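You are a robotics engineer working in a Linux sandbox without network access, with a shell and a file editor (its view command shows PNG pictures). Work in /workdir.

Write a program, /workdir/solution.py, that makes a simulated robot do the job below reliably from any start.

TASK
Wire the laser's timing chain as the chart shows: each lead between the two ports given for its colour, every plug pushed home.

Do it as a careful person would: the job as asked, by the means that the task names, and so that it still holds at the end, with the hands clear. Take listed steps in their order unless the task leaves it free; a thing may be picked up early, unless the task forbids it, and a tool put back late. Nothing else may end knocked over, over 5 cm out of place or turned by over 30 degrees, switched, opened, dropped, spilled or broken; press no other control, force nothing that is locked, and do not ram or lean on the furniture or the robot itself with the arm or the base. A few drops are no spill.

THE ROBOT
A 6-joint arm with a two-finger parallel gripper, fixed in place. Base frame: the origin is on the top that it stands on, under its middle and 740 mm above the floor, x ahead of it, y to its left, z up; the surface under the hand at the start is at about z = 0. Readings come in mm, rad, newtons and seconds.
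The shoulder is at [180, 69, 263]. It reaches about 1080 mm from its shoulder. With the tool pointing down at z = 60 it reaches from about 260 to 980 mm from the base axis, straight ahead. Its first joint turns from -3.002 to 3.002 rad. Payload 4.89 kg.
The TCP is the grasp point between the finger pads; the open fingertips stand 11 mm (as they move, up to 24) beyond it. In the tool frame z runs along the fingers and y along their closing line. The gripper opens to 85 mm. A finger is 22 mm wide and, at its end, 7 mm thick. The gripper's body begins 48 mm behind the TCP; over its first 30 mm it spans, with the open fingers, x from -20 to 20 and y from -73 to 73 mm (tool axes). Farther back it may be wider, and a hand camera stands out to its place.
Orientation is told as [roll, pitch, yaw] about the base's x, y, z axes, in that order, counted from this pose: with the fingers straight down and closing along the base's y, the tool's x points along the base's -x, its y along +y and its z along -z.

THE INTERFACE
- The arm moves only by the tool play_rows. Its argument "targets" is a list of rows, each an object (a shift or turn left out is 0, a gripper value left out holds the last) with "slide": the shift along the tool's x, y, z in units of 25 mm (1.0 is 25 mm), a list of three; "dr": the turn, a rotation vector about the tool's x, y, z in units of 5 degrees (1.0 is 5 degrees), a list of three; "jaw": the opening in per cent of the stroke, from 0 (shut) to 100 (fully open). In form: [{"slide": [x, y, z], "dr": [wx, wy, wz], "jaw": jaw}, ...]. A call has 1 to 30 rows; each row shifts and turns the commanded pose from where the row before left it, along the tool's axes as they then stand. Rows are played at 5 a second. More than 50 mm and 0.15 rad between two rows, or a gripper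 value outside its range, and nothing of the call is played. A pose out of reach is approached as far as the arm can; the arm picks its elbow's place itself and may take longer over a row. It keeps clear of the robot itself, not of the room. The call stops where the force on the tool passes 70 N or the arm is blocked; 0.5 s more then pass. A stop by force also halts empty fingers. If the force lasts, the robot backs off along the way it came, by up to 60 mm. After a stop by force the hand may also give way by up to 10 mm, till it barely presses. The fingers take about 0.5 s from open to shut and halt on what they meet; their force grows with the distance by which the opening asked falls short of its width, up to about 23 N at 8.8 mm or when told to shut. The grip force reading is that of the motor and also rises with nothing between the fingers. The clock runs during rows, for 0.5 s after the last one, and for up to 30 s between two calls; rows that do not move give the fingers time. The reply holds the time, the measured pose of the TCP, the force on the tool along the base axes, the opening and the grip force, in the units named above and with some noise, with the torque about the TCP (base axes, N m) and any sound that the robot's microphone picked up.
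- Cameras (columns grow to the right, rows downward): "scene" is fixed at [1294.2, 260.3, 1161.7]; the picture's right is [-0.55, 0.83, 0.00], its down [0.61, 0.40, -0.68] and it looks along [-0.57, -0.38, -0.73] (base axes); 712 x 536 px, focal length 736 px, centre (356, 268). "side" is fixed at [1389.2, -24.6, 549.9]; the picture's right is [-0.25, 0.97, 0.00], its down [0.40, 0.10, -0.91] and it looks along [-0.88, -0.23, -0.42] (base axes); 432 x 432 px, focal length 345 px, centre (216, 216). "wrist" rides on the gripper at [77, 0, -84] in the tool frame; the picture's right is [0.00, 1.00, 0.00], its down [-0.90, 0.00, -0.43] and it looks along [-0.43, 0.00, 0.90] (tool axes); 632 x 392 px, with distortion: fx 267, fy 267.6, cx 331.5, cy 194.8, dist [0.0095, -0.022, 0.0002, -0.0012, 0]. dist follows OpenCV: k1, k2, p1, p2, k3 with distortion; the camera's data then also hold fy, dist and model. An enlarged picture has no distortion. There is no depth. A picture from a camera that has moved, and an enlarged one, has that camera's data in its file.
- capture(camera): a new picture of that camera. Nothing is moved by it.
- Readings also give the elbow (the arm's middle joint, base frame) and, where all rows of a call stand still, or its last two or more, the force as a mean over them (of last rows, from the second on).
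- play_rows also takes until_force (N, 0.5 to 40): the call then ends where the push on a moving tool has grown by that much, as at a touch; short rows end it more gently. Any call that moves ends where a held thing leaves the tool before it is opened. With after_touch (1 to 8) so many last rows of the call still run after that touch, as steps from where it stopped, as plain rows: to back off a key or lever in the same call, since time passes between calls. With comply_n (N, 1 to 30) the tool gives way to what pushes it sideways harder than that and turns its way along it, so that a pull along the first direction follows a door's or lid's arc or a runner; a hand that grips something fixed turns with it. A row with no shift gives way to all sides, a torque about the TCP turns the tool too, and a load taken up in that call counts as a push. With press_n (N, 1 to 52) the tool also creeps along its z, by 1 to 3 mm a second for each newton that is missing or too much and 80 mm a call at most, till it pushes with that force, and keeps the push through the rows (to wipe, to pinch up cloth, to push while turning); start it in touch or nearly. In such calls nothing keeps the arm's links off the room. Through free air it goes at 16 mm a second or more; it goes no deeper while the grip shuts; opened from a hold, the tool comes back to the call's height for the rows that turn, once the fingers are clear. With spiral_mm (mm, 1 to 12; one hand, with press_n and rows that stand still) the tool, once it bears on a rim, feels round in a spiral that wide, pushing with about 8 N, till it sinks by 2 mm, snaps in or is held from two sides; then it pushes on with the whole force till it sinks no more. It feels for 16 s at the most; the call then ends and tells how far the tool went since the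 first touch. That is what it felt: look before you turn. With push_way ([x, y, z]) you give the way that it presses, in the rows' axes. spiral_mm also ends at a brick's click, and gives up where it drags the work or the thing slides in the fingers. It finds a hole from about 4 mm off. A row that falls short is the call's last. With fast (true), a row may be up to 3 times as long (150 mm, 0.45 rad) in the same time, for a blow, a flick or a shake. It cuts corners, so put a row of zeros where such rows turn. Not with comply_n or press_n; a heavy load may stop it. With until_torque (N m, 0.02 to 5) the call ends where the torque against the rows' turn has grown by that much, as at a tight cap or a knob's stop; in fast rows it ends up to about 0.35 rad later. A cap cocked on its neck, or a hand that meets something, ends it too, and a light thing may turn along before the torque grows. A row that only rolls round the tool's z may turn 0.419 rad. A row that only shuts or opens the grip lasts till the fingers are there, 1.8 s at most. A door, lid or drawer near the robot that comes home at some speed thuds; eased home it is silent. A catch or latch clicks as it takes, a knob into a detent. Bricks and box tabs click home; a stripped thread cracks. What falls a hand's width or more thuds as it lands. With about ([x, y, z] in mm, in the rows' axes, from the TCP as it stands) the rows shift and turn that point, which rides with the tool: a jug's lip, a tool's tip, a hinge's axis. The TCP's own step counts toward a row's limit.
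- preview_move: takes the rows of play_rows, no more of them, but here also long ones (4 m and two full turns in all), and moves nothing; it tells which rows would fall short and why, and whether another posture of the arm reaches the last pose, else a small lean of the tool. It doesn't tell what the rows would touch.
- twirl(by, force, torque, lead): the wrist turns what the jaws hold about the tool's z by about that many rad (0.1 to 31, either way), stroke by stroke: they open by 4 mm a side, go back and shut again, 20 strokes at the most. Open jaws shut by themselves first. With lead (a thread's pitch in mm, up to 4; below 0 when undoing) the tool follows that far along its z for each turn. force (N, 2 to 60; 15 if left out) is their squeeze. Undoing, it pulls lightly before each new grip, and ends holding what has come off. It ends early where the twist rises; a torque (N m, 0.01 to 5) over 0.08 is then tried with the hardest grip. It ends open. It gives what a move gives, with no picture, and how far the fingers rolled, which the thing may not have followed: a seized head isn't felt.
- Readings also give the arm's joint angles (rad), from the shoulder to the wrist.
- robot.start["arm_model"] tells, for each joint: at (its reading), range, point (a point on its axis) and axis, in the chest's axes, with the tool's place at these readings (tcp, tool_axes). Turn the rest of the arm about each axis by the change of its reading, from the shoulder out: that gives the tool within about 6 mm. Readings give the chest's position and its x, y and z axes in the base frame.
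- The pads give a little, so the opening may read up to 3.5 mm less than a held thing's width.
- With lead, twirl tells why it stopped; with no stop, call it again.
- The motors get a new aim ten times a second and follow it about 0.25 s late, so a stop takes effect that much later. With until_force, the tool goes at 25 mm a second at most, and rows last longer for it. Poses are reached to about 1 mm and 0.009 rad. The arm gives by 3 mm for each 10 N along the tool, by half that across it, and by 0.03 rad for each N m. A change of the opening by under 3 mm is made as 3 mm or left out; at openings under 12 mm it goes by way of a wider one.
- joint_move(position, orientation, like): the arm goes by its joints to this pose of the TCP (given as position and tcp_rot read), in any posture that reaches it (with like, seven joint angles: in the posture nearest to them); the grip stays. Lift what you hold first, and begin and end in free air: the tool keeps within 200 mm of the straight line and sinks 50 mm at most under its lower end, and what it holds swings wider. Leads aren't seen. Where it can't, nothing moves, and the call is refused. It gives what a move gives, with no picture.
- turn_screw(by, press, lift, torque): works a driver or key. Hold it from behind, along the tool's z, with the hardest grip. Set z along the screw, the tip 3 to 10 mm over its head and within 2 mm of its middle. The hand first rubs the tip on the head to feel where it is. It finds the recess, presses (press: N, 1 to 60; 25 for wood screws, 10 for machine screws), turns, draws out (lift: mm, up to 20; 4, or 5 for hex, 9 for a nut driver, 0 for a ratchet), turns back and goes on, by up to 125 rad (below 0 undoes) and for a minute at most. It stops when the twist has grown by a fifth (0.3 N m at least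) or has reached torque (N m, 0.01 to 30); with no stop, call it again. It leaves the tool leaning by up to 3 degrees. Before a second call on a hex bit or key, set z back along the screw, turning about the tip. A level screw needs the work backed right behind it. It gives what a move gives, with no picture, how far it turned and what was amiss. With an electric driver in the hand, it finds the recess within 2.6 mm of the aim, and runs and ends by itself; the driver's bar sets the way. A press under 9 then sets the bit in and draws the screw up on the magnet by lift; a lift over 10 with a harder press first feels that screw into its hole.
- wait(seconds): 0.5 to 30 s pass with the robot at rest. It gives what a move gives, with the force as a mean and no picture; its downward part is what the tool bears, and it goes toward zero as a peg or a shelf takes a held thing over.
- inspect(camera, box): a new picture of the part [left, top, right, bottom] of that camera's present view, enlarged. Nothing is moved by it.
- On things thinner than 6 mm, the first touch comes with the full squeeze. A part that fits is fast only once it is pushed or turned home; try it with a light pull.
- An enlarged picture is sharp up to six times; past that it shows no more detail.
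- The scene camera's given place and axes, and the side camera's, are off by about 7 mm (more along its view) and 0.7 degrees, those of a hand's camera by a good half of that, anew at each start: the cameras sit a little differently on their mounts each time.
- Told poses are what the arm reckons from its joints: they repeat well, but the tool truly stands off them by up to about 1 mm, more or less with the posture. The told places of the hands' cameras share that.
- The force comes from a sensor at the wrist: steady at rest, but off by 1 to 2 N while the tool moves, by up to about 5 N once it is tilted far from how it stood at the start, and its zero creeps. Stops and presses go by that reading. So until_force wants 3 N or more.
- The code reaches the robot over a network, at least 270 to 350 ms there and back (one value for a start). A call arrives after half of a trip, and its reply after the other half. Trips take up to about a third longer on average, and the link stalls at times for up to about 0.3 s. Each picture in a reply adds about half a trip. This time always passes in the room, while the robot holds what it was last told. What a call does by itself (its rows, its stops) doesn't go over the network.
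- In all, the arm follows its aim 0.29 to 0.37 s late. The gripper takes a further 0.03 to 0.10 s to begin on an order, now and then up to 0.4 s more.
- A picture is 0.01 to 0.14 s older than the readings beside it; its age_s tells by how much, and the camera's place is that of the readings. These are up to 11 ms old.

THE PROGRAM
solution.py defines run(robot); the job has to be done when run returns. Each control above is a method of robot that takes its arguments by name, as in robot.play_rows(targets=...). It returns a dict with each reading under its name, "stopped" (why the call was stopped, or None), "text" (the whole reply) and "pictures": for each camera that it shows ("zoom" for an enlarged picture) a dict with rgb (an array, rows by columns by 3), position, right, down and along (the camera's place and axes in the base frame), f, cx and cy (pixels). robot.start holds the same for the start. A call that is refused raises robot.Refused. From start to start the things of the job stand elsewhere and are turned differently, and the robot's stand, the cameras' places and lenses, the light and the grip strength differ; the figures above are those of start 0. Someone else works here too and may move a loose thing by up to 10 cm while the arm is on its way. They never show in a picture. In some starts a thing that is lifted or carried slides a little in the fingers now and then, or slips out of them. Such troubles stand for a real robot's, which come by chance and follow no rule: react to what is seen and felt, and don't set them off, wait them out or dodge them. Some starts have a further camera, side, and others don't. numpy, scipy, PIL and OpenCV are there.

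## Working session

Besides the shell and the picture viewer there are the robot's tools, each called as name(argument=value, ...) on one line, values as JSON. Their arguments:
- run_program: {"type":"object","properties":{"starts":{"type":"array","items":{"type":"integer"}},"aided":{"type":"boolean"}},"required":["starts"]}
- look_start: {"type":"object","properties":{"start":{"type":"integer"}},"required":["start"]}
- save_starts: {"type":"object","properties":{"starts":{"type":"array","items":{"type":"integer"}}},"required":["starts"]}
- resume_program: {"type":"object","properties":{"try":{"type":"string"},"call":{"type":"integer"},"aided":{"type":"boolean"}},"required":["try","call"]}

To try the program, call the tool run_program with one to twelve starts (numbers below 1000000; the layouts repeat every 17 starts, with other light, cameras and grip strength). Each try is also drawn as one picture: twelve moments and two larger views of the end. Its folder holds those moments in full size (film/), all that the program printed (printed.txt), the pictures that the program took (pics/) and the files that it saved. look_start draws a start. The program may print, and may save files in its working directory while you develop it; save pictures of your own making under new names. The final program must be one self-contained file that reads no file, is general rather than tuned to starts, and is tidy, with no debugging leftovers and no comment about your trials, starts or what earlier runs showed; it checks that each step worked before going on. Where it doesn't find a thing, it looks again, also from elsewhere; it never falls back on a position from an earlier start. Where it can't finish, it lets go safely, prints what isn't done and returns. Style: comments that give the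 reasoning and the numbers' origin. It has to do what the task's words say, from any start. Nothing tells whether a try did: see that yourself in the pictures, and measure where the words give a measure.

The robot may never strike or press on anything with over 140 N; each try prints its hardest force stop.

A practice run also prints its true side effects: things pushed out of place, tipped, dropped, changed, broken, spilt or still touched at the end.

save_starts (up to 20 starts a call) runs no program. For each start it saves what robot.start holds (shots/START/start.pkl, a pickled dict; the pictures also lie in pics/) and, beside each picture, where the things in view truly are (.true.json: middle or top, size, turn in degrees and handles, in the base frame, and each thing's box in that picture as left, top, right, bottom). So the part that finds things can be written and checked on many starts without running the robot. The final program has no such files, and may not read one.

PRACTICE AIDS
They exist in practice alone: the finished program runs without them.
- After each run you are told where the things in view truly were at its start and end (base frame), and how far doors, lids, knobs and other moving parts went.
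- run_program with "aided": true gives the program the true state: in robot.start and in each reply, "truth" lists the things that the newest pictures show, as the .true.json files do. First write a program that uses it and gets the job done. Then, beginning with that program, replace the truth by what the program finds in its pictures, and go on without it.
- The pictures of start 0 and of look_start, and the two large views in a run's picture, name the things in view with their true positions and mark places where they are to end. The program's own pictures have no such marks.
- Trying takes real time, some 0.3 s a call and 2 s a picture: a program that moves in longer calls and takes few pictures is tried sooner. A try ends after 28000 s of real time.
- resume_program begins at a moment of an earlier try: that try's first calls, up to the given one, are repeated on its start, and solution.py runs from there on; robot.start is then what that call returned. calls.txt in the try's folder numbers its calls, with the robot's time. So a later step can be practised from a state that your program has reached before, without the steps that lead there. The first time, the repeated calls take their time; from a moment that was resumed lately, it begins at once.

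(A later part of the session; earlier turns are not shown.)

```bash
cd /workdir/dev; cat parts/30*.py
```

```text
# ---------------------------------------------------------------------------------- instruments and ports

# The row of instruments as coarse patches of colour: (u's, n's, z's, RGB) in the frame of the delay generator.
ROW_PATCHES = [
    (range(190, 330, 45), [-40, -100], [128], (90, 90, 95)),      # laser driver: top, front
    (range(190, 330, 45), [10], [60], (38, 40, 45)),
    (range(-105, 106, 35), [-15, -50], [104], (215, 215, 205)),   # delay generator: top, front
    (range(-105, 106, 35), [0], [25, 60], (165, 165, 152)),
    (range(-255, -150, 25), [-15, -50], [104], (120, 155, 130)),  # gate unit: top, front
    (range(-255, -150, 25), [0], [25, 60], (70, 100, 82)),
    (range(-480, -300, 35), [-15, -50], [144], (150, 160, 178)),  # oscilloscope: top, front, screen
    (range(-480, -300, 35), [0], [25], (135, 142, 155)),
    (range(-410, -300, 35), [0], [104], (30, 33, 38)),
    (range(-450, 130, 50), [40, 150], [0], (110, 115, 120)),      # the bench before them
]


def tones(rgb):
    """Lightness, greenness and warmth in logarithms: exposure and colour cast only add constants to them."""
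    red, green, blue = np.moveaxis(np.log(np.asarray(rgb, np.float32) + 8), -1, 0)
    return np.stack([(red + green + blue) / 3, green - (red + blue) / 2, red - blue], -1)


def guess_row(view):
    """The row's frame, to a few cm, from a fixed camera's picture, and how well it matches (1 at best)."""
    points = np.concatenate([grid(u, n, z) for u, n, z, _ in ROW_PATCHES]).astype(float)
    wanted = tones([rgb for u, n, z, rgb in ROW_PATCHES for _ in grid(u, n, z)])
    wanted = unit((wanted - wanted.mean(0)).T).T
    image = tones(blur(view.rgb, 1.5))

    def match(frames):
        x, y, cos, sin = frames[:, :1], frames[:, 1:2], np.cos(frames[:, 2:]), np.sin(frames[:, 2:])
        u, n, z = points.T
        seen = sample(image, view.project(np.stack([x + cos * u - sin * n, y + sin * u + cos * n, 0 * x + z], -1)))
        seen -= seen.mean(1, keepdims=True)
        return ((seen * wanted).sum(1) / (np.linalg.norm(seen, axis=1) + 1e-3)).mean(1)

    # Try the gate unit's green top at each of the greenest places within the arm's reach, in every turn.
    places = grid(np.arange(-700, 1100, 20.0), np.arange(-1100, 1100, 20.0), [INSTRUMENTS["gate unit"][2]])
    pixels = view.project(places)
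    green = np.where(view.shows(pixels), sample(blur(image[..., 1], 6.0), pixels), -1)
    places = places[np.argsort(-green)[:300]]
    tried = [np.column_stack([places[:, :2] - Frame(0, 0, turn).to_base([-205, -30, 0])[:2], np.full(300, turn)])
             for turn in np.radians(np.arange(-180, 180, 5))]
    best = np.concatenate(tried)[np.concatenate([match(frames) for frames in tried]).argmax()]
    near = best + grid(np.arange(-30, 31, 5), np.arange(-30, 31, 5), np.radians(np.arange(-6, 7, 1.5)))
    score = match(near)
    return Frame(*near[np.argsort(-score)[:20]].mean(0)), score.max()


def find_rings(view, frame, u_range, z_range):
    """Pixels of what looks like a port on this part of a panel's plane, the best first, with their scores."""
    step = 0.5
    us, zs = np.arange(u_range[0] - 7, u_range[1] + 7.1, step), np.arange(z_range[0] - 7, z_range[1] + 7.1, step)
    pixels = view.project(frame.to_base(grid(us, [0.0], zs))).reshape(len(us), len(zs), 2)
    light = sample(np.log(blur(view.rgb.mean(2), 0.7) + 10), pixels)
    radius = np.hypot(*np.mgrid[-14:15, -14:15]) * step
    inside = (radius <= 6.6).astype(np.float32)  # what lies outside the ring differs from panel to panel
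    wanted = blur(radius > HOLE_RADIUS, 1.5)
    wanted = (wanted - (wanted * inside).sum() / inside.sum()) * inside
    mean, square = (cv2.filter2D(v, -1, inside / inside.sum()) for v in (light, light * light))
    # The constant keeps faint mottling from scoring like a hole.
    spread = np.sqrt(np.maximum(square - mean * mean, 0) + 0.05 ** 2)
    score = cv2.filter2D(light, -1, wanted / np.linalg.norm(wanted)) / (spread * math.sqrt(inside.sum()))
    score[~view.shows(pixels, 2)] = 0
    score, pixels = score[14:-14, 14:-14], pixels[14:-14, 14:-14]
    return [(pixels[i, j], score[i, j]) for i, j in peaks(score, 0.7, 8)]


def centre_ring(view, frame, pixel):
    """The exact pixel of a port's middle, from the edges of its hole and ring; None if they don't fit."""
    ray, normal = view.ray(pixel), frame.axes[1]
    middle = view.place - ray * frame.to_local(view.place)[1] / (ray @ normal)
    light = np.log(blur(view.rgb.mean(2), max(0.6, 0.15 * view.scale(middle))) + 10)
    angles = np.linspace(0, math.tau, 48, endpoint=False)
    spokes = np.outer(np.cos(angles), frame.axes[0]) + np.outer(np.sin(angles), UP)
    for reach in (1.5, 0.8):
        offsets = np.linspace(-reach, reach, 41)
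        rows, misses = [], []
        for index, (radius, sign) in enumerate([(HOLE_RADIUS, 1), (RING_RADIUS, -1)]):
            profile = sample(light, view.project(middle + spokes[:, None] * (radius + offsets)[:, None]))
            slope = sign * np.gradient(profile, offsets, axis=1)
            best = slope.argmax(1)
            clear = (best > 0) & (best < 40) & (slope.max(1) > 0.08)
            # Unknowns: the middle's shift, and each edge's radius, which blur changes a little.
            rows.append(np.column_stack([np.cos(angles), np.sin(angles), np.tile(np.eye(2)[index], (48, 1))])[clear])
            misses.append(offsets[best][clear])
        rows, misses = np.concatenate(rows), np.concatenate(misses)
        if len(rows) < 36:
            return None
        fit = least_squares(lambda x: np.append(rows @ x - misses, x[2:]), np.zeros(4), loss="cauchy", f_scale=0.15)
        middle = middle + fit.x[0] * frame.axes[0] + fit.x[1] * UP
    return view.project(middle) if (np.abs(fit.fun[:-2]) < 0.3).sum() >= 36 else None


class Bench:
    """The instruments: where their ports are, and what room they leave to the arm."""

    def __init__(self, row):
        self.frames = {name: row.shifted(spec[0]) for name, spec in INSTRUMENTS.items()}
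        self.owner = {port: name for name, spec in INSTRUMENTS.items() for port in spec[3]}
        self.port_height = PORT_HEIGHT
        self.filled = set()  # the ports that have their plugs

    @property
    def row(self):
        return self.frames["delay generator"]

    def panel(self, port):
        return self.frames[self.owner[port]]

    def port(self, port):
        return self.panel(port).to_base([INSTRUMENTS[self.owner[port]][3][port], 0.0, self.port_height])

    def see_port(self, view, port, within):
        """The pixel of that port, sought so many mm around where it should be, or None."""
        panel = self.panel(port)
        u, _, z = panel.to_local(self.port(port))
        for pixel, _ in find_rings(view, panel, (u - within, u + within), (z - within, z + within))[:2]:
            pixel = centre_ring(view, panel, pixel)
            if pixel is not None:
                return pixel
        return None

    def sight_ports(self, view, name, within):
        """The pixels of this instrument's free ports that the picture shows."""
        pixels = {port: self.see_port(view, port, within) for port in INSTRUMENTS[name][3]
                  if port not in self.filled and view.shows(view.project(self.port(port)), 25)}
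        return {port: pixel for port, pixel in pixels.items() if pixel is not None}

    def ring_out(self, view, port):
        """How far out from its surveyed place a steep picture shows the ring round a plug; 0 if that isn't clear."""
        place, axes = self.port(port), self.panel(port).axes
        light = np.log(blur(view.rgb.mean(2), max(0.6, 0.12 * view.scale(place))) + 10)
        angles = np.radians(np.linspace(-10, 190, 41))  # the plug hides the rest
        spokes = np.outer(np.cos(angles), axes[0]) + np.outer(np.sin(angles), UP)
        shifts = grid(np.arange(-4, 4, 0.1), np.arange(-5, 2, 0.1), [0])  # pushes slide an instrument back, not forward
        inner, outer = (sample(light, view.project((place + shifts @ axes)[:, None] + spokes * (RING_RADIUS + across)))
                        for across in (-0.35, 0.35))
        score = np.tanh((inner - outer) / 0.2).mean(1)
        return shifts[score.argmax(), 1] if score.max() > 0.7 and unit(view.place - place)[2] > 0.7 else 0.0

    def follow(self, view, name):
        """Shift an instrument that a push has slid to where this picture, if steep enough, shows its free ports."""
        shifts = [view.at_height(pixel, self.port_height) - self.port(port)
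                  for port, pixel in self.sight_ports(view, name, 7).items() if view.ray(pixel)[2] < -0.5]
        shift = np.mean(shifts or [np.zeros(3)], axis=0)
        if np.linalg.norm(shift) > 1.6:  # less than that may be the error of the arm's told pose
            note("  slid", name, (shift @ self.frames[name].axes.T).round(1), len(shifts))
            self.frames[name].x += shift[0]
            self.frames[name].y += shift[1]

    def find_ports(self, view, name, stretch):
        """Place an instrument by its pattern of ports in a wide picture, which may be stretched by so much.

        Returns the ports' sightings as (view, port, pixel); none unless all of its ports are there.
        """
        frame, ports = self.frames[name], INSTRUMENTS[name][3]
        us = np.array(list(ports.values()))
        rings = find_rings(view, frame, (-200, 200), (-50, 100))[:40]
        spots = np.array([view.at_height(pixel, self.port_height) for pixel, _ in rings])
        best, best_score = [], 0.0
        for a, b in itertools.permutations(spots, 2):
            turn = math.atan2(a[1] - b[1], a[0] - b[0])
            found = Frame(*((a + b) / 2 - level(turn) * (us[0] + us[-1]) / 2)[:2], turn)
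            u, n, _ = frame.to_local([found.x, found.y, 0])
            # An instrument may stand well out of line.
            if abs(math.dist(a, b) / np.ptp(us) - 1) > stretch or abs(wrap(turn - frame.turn)) > deg(35) \
                    or max(abs(u), abs(n)) > 110:
                continue
            miss = np.linalg.norm((a + np.outer(us[0] - us, b - a) / np.ptp(us))[:, None] - spots, axis=2)
            matched = [rings[index] for index in miss.argmin(1)]
            # Among equally good patterns, take the one nearest to where the instrument was thought to be.
            score = sum(score for _, score in matched) - math.hypot(u, n) / 1000
            if miss.min(1).max() < 4 and score > best_score:
                best, best_score = [(view, port, pixel) for port, (pixel, _) in zip(ports, matched)], score
                self.frames[name] = found
        return best

    def adjust(self, sightings):
        """Fit the instruments' frames and the hand camera's error to (view, port, pixel) sightings.

        Returns that error and each sighting's miss in mm.
        """
        views = list({id(view): view for view, _, _ in sightings}.values())
        # Each instrument is counted from the row's frame, so one that isn't seen yet moves with the row.
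        others = [name for name in self.frames if self.frames[name] is not self.row]
        start = np.concatenate([np.zeros(10), [PORT_HEIGHT, self.row.x, self.row.y, self.row.turn]] + [
            [*self.row.to_local([f.x, f.y, 0])[:2], f.turn - self.row.turn] for f in map(self.frames.get, others)])
        # The camera's error is told as about 0.4 degrees and 4 mm, and more along its view. The tool stands about 1 mm
        # off its told poses, as from a small error in each joint's zero; left out, that would be blamed on the camera.
        spread = np.concatenate([[deg(0.4)] * 3, [4.0, 4.0, 10.0], [deg(0.2)] * 4, [0.5, 20.0, 20.0, deg(5)]]
                                + [[15.0, 15.0, deg(5)]] * 3)

        def misses(x):
            for view in views:
                view.correct(x[:6] + x[6:10] @ view.sway)
            self.port_height, row = x[10], Frame(*x[11:14])
            self.frames["delay generator"] = row
            for name, (u, n, turn) in zip(others, x[14:].reshape(-1, 3)):
                self.frames[name] = Frame(*row.to_base([u, n, 0])[:2], row.turn + turn)
            ports = {port: self.port(port) for port in self.owner}
            return np.array([(view.project(ports[port]) - pixel) / view.scale(ports[port])
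                             for view, port, pixel in sightings])

        def fit():
            x = least_squares(lambda x: np.append(misses(x).ravel() / 0.3, (x - start) / spread), start,
                              x_scale=spread, loss="soft_l1", f_scale=2.0).x
            return x[:6], np.linalg.norm(misses(x), axis=1)

        error, missed = fit()
        # The arm goes by its told poses, so the ports are placed once more by these alone.
        start[:6], spread[:10] = error, 1e-6
        fit()
        return error, missed

    def distance(self, points, enough=200.0):
        """Each point's distance from the instruments, their knobs and plugs, and the chart, or `enough` if more."""
        shape, points = np.shape(points)[:-1], np.reshape(points, (-1, 3))
        # The chart's lower edge is 85 mm behind the panels and 165 mm up; it leans back by over 30 degrees.
        _, n, z = self.row.to_local(points).T
        least = np.minimum(np.maximum(n + 80, (n + 80) * math.cos(deg(30)) + (z - 165) * math.sin(deg(30))), enough)
        for name, (_, width, height, ports, knobs) in INSTRUMENTS.items():
            boxes = [([0, -INSTRUMENT_DEPTH / 2, 0], [width / 2, INSTRUMENT_DEPTH / 2, height])]
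            boxes += [([u, 0, z], [KNOB_RADIUS, KNOB_LENGTH, KNOB_RADIUS]) for u, z in knobs]
            boxes += [([ports[port], 0, PORT_HEIGHT], [PLUG_RADIUS, BOOT_END - PIN_END, PLUG_RADIUS])
                      for port in self.filled & ports.keys()]
            local = self.frames[name].to_local(points)
            near = (np.abs(local[:, 0]) < width / 2 + enough) & (local[:, 1] < BOOT_END + enough) & (z < height + enough)
            for box in boxes if near.any() else ():
                least[near] = np.minimum(least[near], from_box(local[near], *box))
        return least.reshape(shape)
```

```bash
cd /workdir/dev; sed -n 1,420p parts/70_job.py
```

```text
# ------------------------------------------------------------------------------------------------ the job

CORNER = np.array([FINGER_HALF_WIDTH, 0.0, FINGER_END])  # the fingers' lowest edge while the hand leans back
DEEP = PLUG_RADIUS - 1.0                        # that edge goes so far below a plug's axis: to 1 mm over the bench,
SHALLOW = PLUG_RADIUS - 2 * CABLE_RADIUS - 0.1  # or just over the cables that lie on it
LEAD_LENGTH = 550.0
LEG = 280.0  # a lead at rest is a hairpin, with its bend so far behind the tips
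SNAG = 6.0   # a seated plug comes out at 8.5 N, so no lead is pulled harder than this
FIRM = 16.0  # unless its plug is meant to come out
HOME = 2.2   # a plug that has snapped in is seen within this of its place; one that hasn't stands out by 4.5 mm or more
SNUG = 0.7   # and within this when it is measured against its port's ring, unless a pull has made it slide
GIVE = 0.27  # mm by which the arm gives for each newton
MOST_TRIES = 12  # failures allowed for each lead
COLOURS = {port: colour for colour, ports in CHART.items() for port in ports}
# Places (u, n) before the row to look down on when a plug is missing, the likeliest first, and how steeply.
LOOKOUTS = [(-130, 130, 85), (70, 130, 85), (70, 300, 85), (-130, 300, 85), (-130, 450, 85), (120, 450, 85), (270, 150, 85),
            (-330, 130, 85), (-300, 380, 85), (300, 320, 85), (-60, 40, 60), (200, 50, 60), (-280, 50, 60),
            (-200, 180, 62), (20, 200, 62)]


class Mishap(Exception):
    """A step didn't work, but may when it is tried afresh."""


class NoPlug(Mishap):
    """The fingers found a mere cable where a plug was seen."""


class OutOfReach(Mishap):
    """The hand can't get at a lead's loose end."""


@dataclass(frozen=True)
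class Hold:
    """A way to hold a plug: the hand leans back by `tilt`; its lowest edge is `back` behind the tip, `sink` under it."""
    tilt: float
    back: float
    sink: float

    @property
    def cost(self):
        """How far it is from the firmest hold, which has 17 mm of the barrel between the pads."""
        return abs(self.tilt - 20) / 7 + abs(self.back - 38) / 5 + 2 * (self.sink < DEEP)

    @property
    def span(self):
        """The part of the plug, behind its tip, on which the fingers would trap a cable. They lean back over its top."""
        return np.array([max(self.back - 24, COLLAR_END + 2), self.back + 2 + 2 * PLUG_RADIUS * math.tan(deg(self.tilt))])

    def plug(self, colour):
        """The plug so held, in the tool frame."""
        axis = np.array([-math.cos(deg(self.tilt)), 0.0, math.sin(deg(self.tilt))])
        return Plug(colour, CORNER + self.sink * np.cross([0, -1, 0], axis) + self.back * axis, axis)


HOLDS = sorted([Hold(tilt, back, DEEP) for tilt in (20, 16, 14, 12, 8) for back in (38, 44, 50)]
               + [Hold(tilt, back, DEEP) for tilt, back in ((27, 32), (27, 38), (13, 52), (12, 53))]
               + [Hold(tilt, back, SHALLOW) for tilt, back in ((12, 39), (12, 44), (8, 39), (8, 44), (17, 32.5))],
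               key=lambda hold: hold.cost)
# Ways to take a plug: (cost, hold, yaw, roll). The shutting fingers turn a plug by a few degrees, which helps at the last
# joint's end. In a shallow hold the hand can also lean away from a panel, till the lower finger meets the bench.
GRASPS = sorted(((hold.cost + abs(yaw) / 6 + abs(roll) / 10, hold, yaw, roll) for hold in HOLDS for yaw in (0, 7, -7, 14, -14)
                 for roll in ((0, 9, -9, 17, -17) if hold.sink == SHALLOW else (0,))), key=lambda grasp: grasp[0])
# Ways in to a port: their cost, and the tip's first and last place (u, n, z) before it. Where the robot's own foot leaves
# little room, the hand rolls aside and comes in along the panel.
ENTRIES = ((0, (0, 66, 25), (0, 16, 0)), (1, (0, 16, 55), (0, 8, 0)), (1.5, (90, 23, 25), (0, 8, 0)),
           (3, (90, 13, 15), (0, 3, 0)), (3, (70, 6, 35), (0, 3, 0)))
ROLLS = (0, -10, 10, -20, 20, -25, -30, -35, -40, -50, -55, -60, -65)
# Where none of these fits, the hand lies as flat as the bench allows, brings the tip by these places (u, n, z) to the
# port's mouth, and swings about it a little to pass between the panel and the foot.
FLAT = deg(-71)
SQUEEZE = ((90, 10, 15), (12, 3, 0), (1.3, 1, 0))
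SWINGS = np.radians(np.arange(-5, 5.1, 0.25))


def posing(held, tip, heading, pitch=0.0, roll=0.0):
    """The hand's pose that puts a held plug's tip there, pointing that way."""
    return Pose(tip, heading, math.asin(held.axis[2]) + pitch, roll).putting(held.tip, tip)


def swung(pose, centre, angle):
    """The pose turned about the vertical through this centre."""
    return replace(pose, place=centre + Rotation.from_rotvec(angle * UP).apply(pose.place - centre),
                   heading=pose.heading + angle)


def opening_for(radius, skew):
    """The opening that clears something round by 3 mm a side when the fingers stand so many degrees askew to it."""
    return max(2 * radius / math.cos(deg(skew)) + 2 * FINGER_HALF_WIDTH * math.tan(deg(abs(skew))) + 6, 15.0)


class Job:
    def __init__(self, arm, bench):
        self.arm, self.bench = arm, bench
        self.cast = None  # the grey bench's chroma in the hand camera's pictures
        self.loose = []   # the plugs on the bench, as last seen
        self.views = []   # the pictures from above, the newest first
        self.recent = []  # those taken since a lead was last touched
        self.spots = []   # and the places that they were meant to show
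        self.docking = {}  # what `docking_cost` has worked out
        self.waits = {}   # port: the ports that its plug would shut off
        self.cramped = set()  # the ports that the hand has to squeeze in to
        self.failures = dict.fromkeys(CHART, 0)
        self.awkward = []  # the plugs that couldn't be taken as they lay
        self.phantoms = []  # the findings that turned out to be no plugs, such as two cables side by side
        self.missed = []   # the poses in which the fingers didn't get what they came for
        self.proud = set()  # the ports whose plugs were last seen standing out

    # ---- finding plugs

    def look_down(self, spot, elevation=85):
        """Look at the bench round this spot from above, and bring the list of loose plugs up to date."""
        arm = self.arm
        self.spots.append(spot)
        sides = sorted(itertools.product((0, 30, -30, 60, -60, 90, -90), (0, 5, -8, -16, -25), (320, 370)),
                       key=lambda side: abs(side[0]) / 30 + abs(side[1]) / 4 + side[2] / 50)
        if not arm.travel(arm.viewpoint(spot * [1, 1, 0], self.bench.row.inward - deg(aside), deg(elevation + steeper),
                                        distance, deg(16)) for aside, steeper, distance in sides):
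            return
        # This part of the picture is free of the fingers.
        view = View(arm.robot.inspect(camera="wrist", box=[150, 0, 512, 225])["pictures"]["zoom"], arm.camera_error)
        if self.cast is None:
            tints = chroma(view.rgb)
            self.cast = np.median(tints.real) + 1j * np.median(tints.imag)
        view.leads = mark_leads(view, self.cast, {COLOURS[port] for port in self.bench.filled})
        self.views.insert(0, view)
        self.recent.append(view)
        keep("down", self, view)
        found = [plug for plug in find_plugs(view, self.bench, self.cast) if self.is_loose(plug)]
        for plug in found:
            plug.cable = trace_cable(plug, view, self.cast)
            plug.under = lying_across(plug, [plug.at(COLLAR_END + 2), plug.at(BOOT_END)] + [place for place, _ in plug.cable])
        # An older finding stands unless this picture shows that the plug has moved since.
        older = [plug for plug in self.loose if all(math.dist(plug.middle, other.middle) > 11 for other in found)
                 and (plug.view in self.recent or not view.shows(view.project(plug.at([-5, 70])), 10).all())]
        plugs = sorted(found + older, key=lambda plug: (plug.view not in self.recent, -plug.score))
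        self.loose = [plug for colour, ports in CHART.items()
                      for plug in [plug for plug in plugs if plug.colour == colour][:len(set(ports) - self.bench.filled)]]

    def is_loose(self, plug):
        """Whether to take this finding for a plug on the bench. Plugs in the ports look much the same from above."""
        place = plug.view.at_height(plug.view.project(plug.middle), PORT_HEIGHT)
        seated = any(math.dist(place, self.seated(port).middle) < 15 and plug.colour in (COLOURS[port], "white")
                     for port in self.bench.filled)
        doubted = any(other.colour == plug.colour and math.dist(other.middle, plug.middle) < 30 for other in self.phantoms)
        return not seated and plug.score > (0.87 if doubted else 0.7)

    def lost_end(self, colour):
        """A stand-in for a plug that isn't found, where its cable is seen farthest from the lead's ports; or None."""
        ports = np.mean([self.bench.port(port) for port in set(CHART[colour]) & self.bench.filled or CHART[colour]], 0)
        ends = []
        for view in self.recent:
            places = view.at_height(np.argwhere(view.leads[colour] > view.leads["thick"])[::5, ::-1], PLUG_RADIUS)
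            before = (self.bench.row.to_local(places)[:, 1] > 10) & (self.bench.distance(places) > 10)
            ends += [(place, view) for place in places[before] if math.dist(place, ports) < LEAD_LENGTH - BOOT_END]
        tried = []
        for place, view in sorted(ends, key=lambda end: -math.dist(end[0], ports)):
            if len(tried) < 40 and all(math.dist(place, other) > 15 for other in tried):
                tried.append(place)
                plugs = [Plug(colour, place + BOOT_END * level(heading), level(heading), view=view)
                         for heading in np.radians(np.arange(0, 360, 30))]
                for plug in plugs:
                    plug.cable = trace_cable(plug, view, self.cast)
                plug = max(plugs, key=lambda plug: len(plug.cable))
                if len(plug.cable) >= 8:  # no speck or glint is 80 mm long
                    return plug
        return None

    def seated(self, port, out=0.0):
        """The plug in this port, so far from home."""
        normal = self.bench.panel(port).axes[1]
        return Plug(COLOURS[port], self.bench.port(port) + normal * (out - PIN_END), -normal)

    def view_of(self, points):
        """The newest picture from above that shows all these points, or None."""
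        return next((view for view in self.views if view.shows(view.project(points)).all()), None)

    def clutter(self, place):
        """The share of the bench round this place that leads cover."""
        points = place + grid(*[np.arange(-36, 37, 3)] * 2, [0])
        view = self.view_of(points)
        return sample(view.leads["any"], view.project(points)).mean() if view else 0.02

    def crowding(self, pose, opening, place, direction, radius):
        """How much of the room under and between the fingers is taken by other things than this round one, 0 to 1."""
        reach = opening / 2 + FINGER_THICKNESS
        # The pads' ends, and their backs as far as these can't just shoulder a plug aside.
        points = pose.to_base(np.concatenate([grid(np.arange(-11, 14, 2), np.linspace(1 - reach, reach - 1, 27), [FINGER_END]),
                                              grid(np.arange(-7, 8, 2), [-reach - 3, -reach - 1, reach + 1, reach + 3], [17])]))
        view = self.view_of(points)
        if view is None:
            return 0.01
        # (mask, the height at which to look, how high such a thing gets): a wired lead may hang in the air.
        layers = [("any", radius, 2 * CABLE_RADIUS - 0.7), ("thick", radius, 2 * PLUG_RADIUS - 1.5)]
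        layers += [("wired", height, height + 5) for height in (10, 25, PORT_HEIGHT)]
        taken = []
        for mask, height, top in layers:
            pixels = view.project(points * [1, 1, 0] + height * UP)
            beside = np.abs((view.at_height(pixels, radius) - place) @ np.cross(UP, direction)) > radius + 2
            taken.append(sample(view.leads[mask], pixels) * beside * (points[:, 2] < top))
        return np.any(taken, 0).mean()

    # ---- planning

    def room(self, poses):
        """What these poses leave round the shut hand. Leeway counts for more, as the robot keeps a margin of its own."""
        return np.minimum(self.arm.clearance(poses, 2 * PLUG_RADIUS, 5), self.arm.leeway(poses) + 1.5)

    def at_port(self, port, held, roll, place):
        """The pose with the held plug's tip at this place (u, n, z) from the port."""
        panel = self.bench.panel(port)
        tip = self.bench.port(port) + np.asarray(place) @ panel.axes
        if port not in self.cramped:
            return posing(held, tip, panel.inward, roll=roll)
        poses = [posing(held, tip, panel.inward, swing, roll) for swing in SWINGS]
        return poses[np.argmax(self.room(poses) - 20 * np.abs(SWINGS))]

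    def docks(self, port, held, slack=0.0):
        """Ways to bring a held plug home, the roomy ones first: (cost, [entry, just before the port, ..., home])."""
        arm = self.arm
        if port in self.cramped:
            way = [self.at_port(port, held, FLAT, place) for place in (*SQUEEZE, (0, -PIN_END, 0))]
            if self.room(steps_along(way[0], way, 10.0, 1.0)).min() > 0.6 - slack / 4:
                yield 9, way
            return
        # A push is aimed 4 mm past home, as the arm gives; so a way with less leeway than 6 mm is a last resort.
        for (tight, leeway), roll in itertools.product(((0, 6), (6, 1), (8, -slack)), ROLLS):
            home = self.at_port(port, held, deg(roll), (0, -PIN_END, 0))
            for cost, *places in ENTRIES if arm.is_clear([home], 2.5 - slack / 3, leeway) else ():
                way = [self.at_port(port, held, deg(roll), place) for place in places]
                if arm.is_clear(steps_along(way[0], way, 25.0, 1.0), 4 - slack / 3, leeway):
                    yield tight + abs(roll) / 10 + cost, way + [home]

    def docking_cost(self, port, hold):
        neighbours = frozenset(other for other in self.bench.filled if self.are_neighbours(port, other))
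        key = port, hold, port in self.cramped, neighbours
        if key not in self.docking:
            self.docking[key] = next(self.docks(port, hold.plug(COLOURS[port])), [math.inf])[0]
        return self.docking[key]

    def are_neighbours(self, port, other):
        return math.dist(self.bench.port(port), self.bench.port(other)) < 190

    def way_in(self, port, held, via, slack):
        """A way by these poses that ends with the held plug just before the port, from where it can go home; or None."""
        for _, (entry, *rest) in itertools.islice(self.docks(port, held, slack), 8):
            way = self.arm.way_to(entry, via, then=rest)
            if way:
                return way + rest[:1]
        return None

    def plan_order(self):
        """Find the ports that the hand can get at, and those that it needs their neighbours' room for."""
        def cost(port, filled):
            self.bench.filled = filled
            return next((hold.cost + cost for hold in HOLDS if (cost := self.docking_cost(port, hold)) < math.inf), 99)

        self.cramped = {port for port in COLOURS if cost(port, set()) == 99}
        alone = {port: cost(port, set()) for port in COLOURS}
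        self.waits = {port: set() for port in COLOURS if alone[port] < 99}
        losses = {(port, other): cost(port, {other}) - alone[port]
                  for port, other in itertools.permutations(self.waits, 2) if self.are_neighbours(port, other)}
        self.bench.filled = set()
        for (port, other), loss in losses.items():
            if loss > max(losses[other, port], 1.5):
                self.waits[other].add(port)
        note("costs", {port: round(cost, 1) for port, cost in alone.items() if cost}, {port: waits for port, waits in self.waits.items() if waits})

    def wanted(self, port):
        return port in self.waits and port not in self.bench.filled and self.failures[COLOURS[port]] < MOST_TRIES

    def open_ports(self, colour):
        """The ports to fill now. A lead isn't begun while its other end would have to lie about and get buried."""
        ports = list(filter(self.wanted, CHART[colour]))
        return [] if any(self.wanted(other) and other not in ports for port in ports for other in self.waits[port]) else ports

    def grasps(self, plug, port):
        """Ways to take this plug where it lies and bring it to this port, the best first: (cost, hold, pose, opening)."""
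        tip = plug.tip + UP * max(PLUG_RADIUS - plug.middle[2], 0)
        for cost, hold, yaw, roll in sorted(GRASPS, key=lambda grasp: grasp[0] + self.docking_cost(port, grasp[1])):
            pose = posing(hold.plug(plug.colour), tip, plug.heading, plug.pitch, deg(roll))
            pose, opening = swung(pose, plug.at(hold.back - 9), deg(yaw)), opening_for(PLUG_RADIUS, yaw)
            covered = plug.view and lying_across(plug, plug.at(hold.span))
            if not covered and self.crowding(pose, opening, tip, plug.axis, PLUG_RADIUS) < 0.018 \
                    and self.docking_cost(port, hold) < math.inf and self.can_come_down(pose, opening):
                yield cost, hold, pose, opening

    def can_come_down(self, pose, opening):
        return all(pose.apart(other) > 6 for other in self.missed) \
            and self.arm.is_clear([pose.moved(UP * up) for up in (0, 20, 40, 60)], 3.5, 2, opening)

    def setbacks(self, plug):
        """How often this plug couldn't be taken as it lies."""
        return sum(other.colour == plug.colour and math.dist(other.tip, plug.tip) < 6 for other in self.awkward)

    def burying(self, colour, plugs):
        """Over how many of these plugs this lead would arch when it is wired; those close to a panel count double."""
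        places = np.reshape([(plug.middle - self.bench.port(port)) @ self.bench.panel(port).axes.T
                             for port in self.open_ports(colour) for plug in plugs if plug.colour != colour], (-1, 3))
        return sum(((np.abs(places[:, 0]) < 45) & (places[:, 1] < n)).sum() for n in (70, 130))

    def choose(self):
        """The plug to take next and its port, or None if no wanted plug is known."""
        options = []
        for plug in self.loose:
            mates = [other for other in self.loose if other.colour == plug.colour and other is not plug]
            # A lead that lies on this one would be dragged along, so it comes first, unless it would then bury this one.
            covered = any(len(self.open_ports(colour)) == 2 and not self.burying(colour, [plug] + mates)
                          for other in [plug] + mates for colour in other.under)
            for port in self.open_ports(plug.colour):
                grasp, place = not self.setbacks(plug) and next(self.grasps(plug, port), None), self.bench.port(port)
                # Plugs near the panels come first, as wired leads would cover them; a begun lead is finished.
                cost = (self.bench.distance(plug.tip, 500) + 0.2 * math.dist(plug.tip, place)
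                        - 900 * any(other in self.bench.filled for other in CHART[plug.colour])
                        + (15 * grasp[0] if grasp else 200) + 250 * covered + 110 * self.burying(plug.colour, self.loose)
                        + 60 * (self.setbacks(plug) + max(self.failures[plug.colour] - 2, 0)))
                for mate in mates:
                    # A lead is a springy hairpin. Unless the move opens it, it drives the other plug under this one.
                    side = np.cross(UP, plug.axis + mate.axis + 1e-3)
                    opening = (place - mate.tip) @ unit(side) * np.sign((plug.middle - mate.middle) @ side)
                    cost += np.clip(90 - opening, 0, 200) * (math.dist(plug.tip, mate.tip) < 130)
                options.append((cost, plug, port))
        return min(options, key=lambda option: option[0])[1:] if options else None

    # ---- taking plugs

    def measure(self, plug, poses, opening):
        """Look at a loose plug from two sides of these poses, ending above it; returns its exact place."""
        arm, views = self.arm, []
        for shifts in ((50, -50, 30, -30), (0,)):
            goals = [pose.moved(UP * 60 + level(pose.heading + math.pi / 2) * shift) for pose in poses for shift in shifts]
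            if arm.travel(goals, clearance=3.5, jaw=opening):
                views.append(arm.look([around(plug.at(5), 14), around(plug.at(50), 14)]))
        if not views:
            return plug
        # The plug may be propped up on cables, or have been found the wrong way round.
        pixel = plug.view.project(plug.middle)
        best = None
        for height, way in ((0, 1), (0, -1), (5, 1), (10, 1), (16, 1), (24, 1)):
            middle = plug.view.at_height(pixel, PLUG_RADIUS + height)
            guess = replace(plug, tip=middle + way * (plug.tip - plug.middle), axis=way * plug.axis)
            fitted = fit_plug(guess, views, self.cast, np.array([4, 3, 1.0 + height / 4, deg(6), deg(3 + height)]))
            if best is None or fitted.score.sum() > best.score.sum():
                best = fitted
            if best.score[:4].min() > 0.7:
                break
        note("  measured", best.middle.round(1), round(math.degrees(best.pitch), 1), len(views), best.score)
        if best.score[:4].mean() < 0.55:
            raise Mishap("the plug is not where it was seen")
        return best

    def take(self, pose, opening, play, widths):
        """Come down on a thing, at most `play` short of this pose, and shut the fingers on it; returns where."""
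        arm = self.arm
        way = arm.way_to(pose.moved(UP * 40), then=[pose])
        self.missed.append(pose)
        if not way or not arm.move(way, jaw=opening):
            raise Mishap("the hand can't get there")
        self.recent, self.spots = [], []
        if not arm.move([pose], until_force=SNAG) and arm.now.place[2] > pose.place[2] + play:
            raise Mishap("the fingers came down on something")
        arm.grip(0)
        if not widths[0] < arm.width < widths[1]:
            raise (NoPlug if 2 < arm.width < min(widths[0], 4) else Mishap)(f"the fingers shut to {arm.width} mm")
        self.missed.pop()
        pose = arm.now
        # The fingers may bear on the bench, and the end of that pressure would be felt as a pull on the lead.
        arm.move([pose.moved(4 * UP)])
        return pose

    def pick(self, plug, port):
        """Take a loose plug for this port; False if the hand can't get at it."""
        arm = self.arm
        first = [] if self.setbacks(plug) else list(itertools.islice(self.grasps(plug, port), 3))
        self.awkward.append(plug)
        if not first:
            return False
        exact = self.measure(plug, [pose for _, _, pose, _ in first], first[0][3])
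        hopeless = set()
        for _, hold, pose, opening in itertools.islice(self.grasps(exact, port), 40):
            above = pose.moved(UP * 55)
            if hold in hopeless or not arm.way_to(above, then=[pose]):
                continue
            if not self.way_in(port, hold.plug(plug.colour), [above], slack=0):
                hopeless.add(hold)
                continue
            note("  hold", hold, round(math.degrees(wrap(pose.heading - exact.heading))), round(math.degrees(pose.roll)))
            # The pads centre the plug and line it up; the rest of its place in the hand stays as it lay.
            lying = exact.in_tool(self.take(pose, opening, hold.sink - 1.3, (11.0, 14.5)))
            axis = unit(lying.axis * [1, 0, 1])
            arm.held = Plug(plug.colour, lying.at(31.0) * [1, 0, 1] + 31.0 * axis, axis)
            self.awkward.pop()
            return True
        return False

    def pinches(self, plug):
        """Ways to take a plug anyhow, by its barrel or its cable, the best first: (pose, opening, skew, radius)."""
        options = []
        # Close to its port the lead's wired end hangs in the air, where the fingers would shut on it instead.
        wired = [self.seated(port).at(np.array([0.0, 140.0])) * [1, 1, 0]
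                 for port in CHART[plug.colour] if port in self.bench.filled]
        spots = [(plug.at(31.0), plug.axis, PLUG_RADIUS, PLUG_RADIUS - sink) for sink in (DEEP, SHALLOW) if plug.is_seen]
        spots += [(*spot, CABLE_RADIUS, 0.7) for spot in plug.cable[1:]]
        for (index, (place, direction, radius, height)), flip, skew, tilt in itertools.product(
                enumerate(spots), (0, 180), (0, 25, -25, 50, -50), (0, 15, 30)):
            # Askew to a cable, the hand can lean away from a panel that it runs along.
            pose = Pose(place, math.atan2(direction[1], direction[0]) + deg(flip + skew), deg(tilt))
            pose = pose.putting(CORNER, place * [1, 1, 0] + UP * height - (5 if tilt else 11) * level(pose.heading))
            opening = opening_for(radius, skew)
            if opening < 45:
                cost = (index + abs(skew) / 8 + tilt / 10 + flip / 180
                        + 250 * self.crowding(pose, opening, place, direction, radius)
                        + sum(5 for other in self.missed if math.dist(pose.place, other.place) < 20)
                        + sum(10 for ends in wired if from_line(place, *ends) < 40))
                options.append((cost, pose, opening, skew, radius))
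        return (option[1:] for option in sorted(options, key=lambda option: option[0]) if self.can_come_down(*option[1:3]))

    def clearings(self, plug, port, bend):
        """Swings about the bend that bring a plug into the open, the best first: (angle, how much nearer, the plug then).
```

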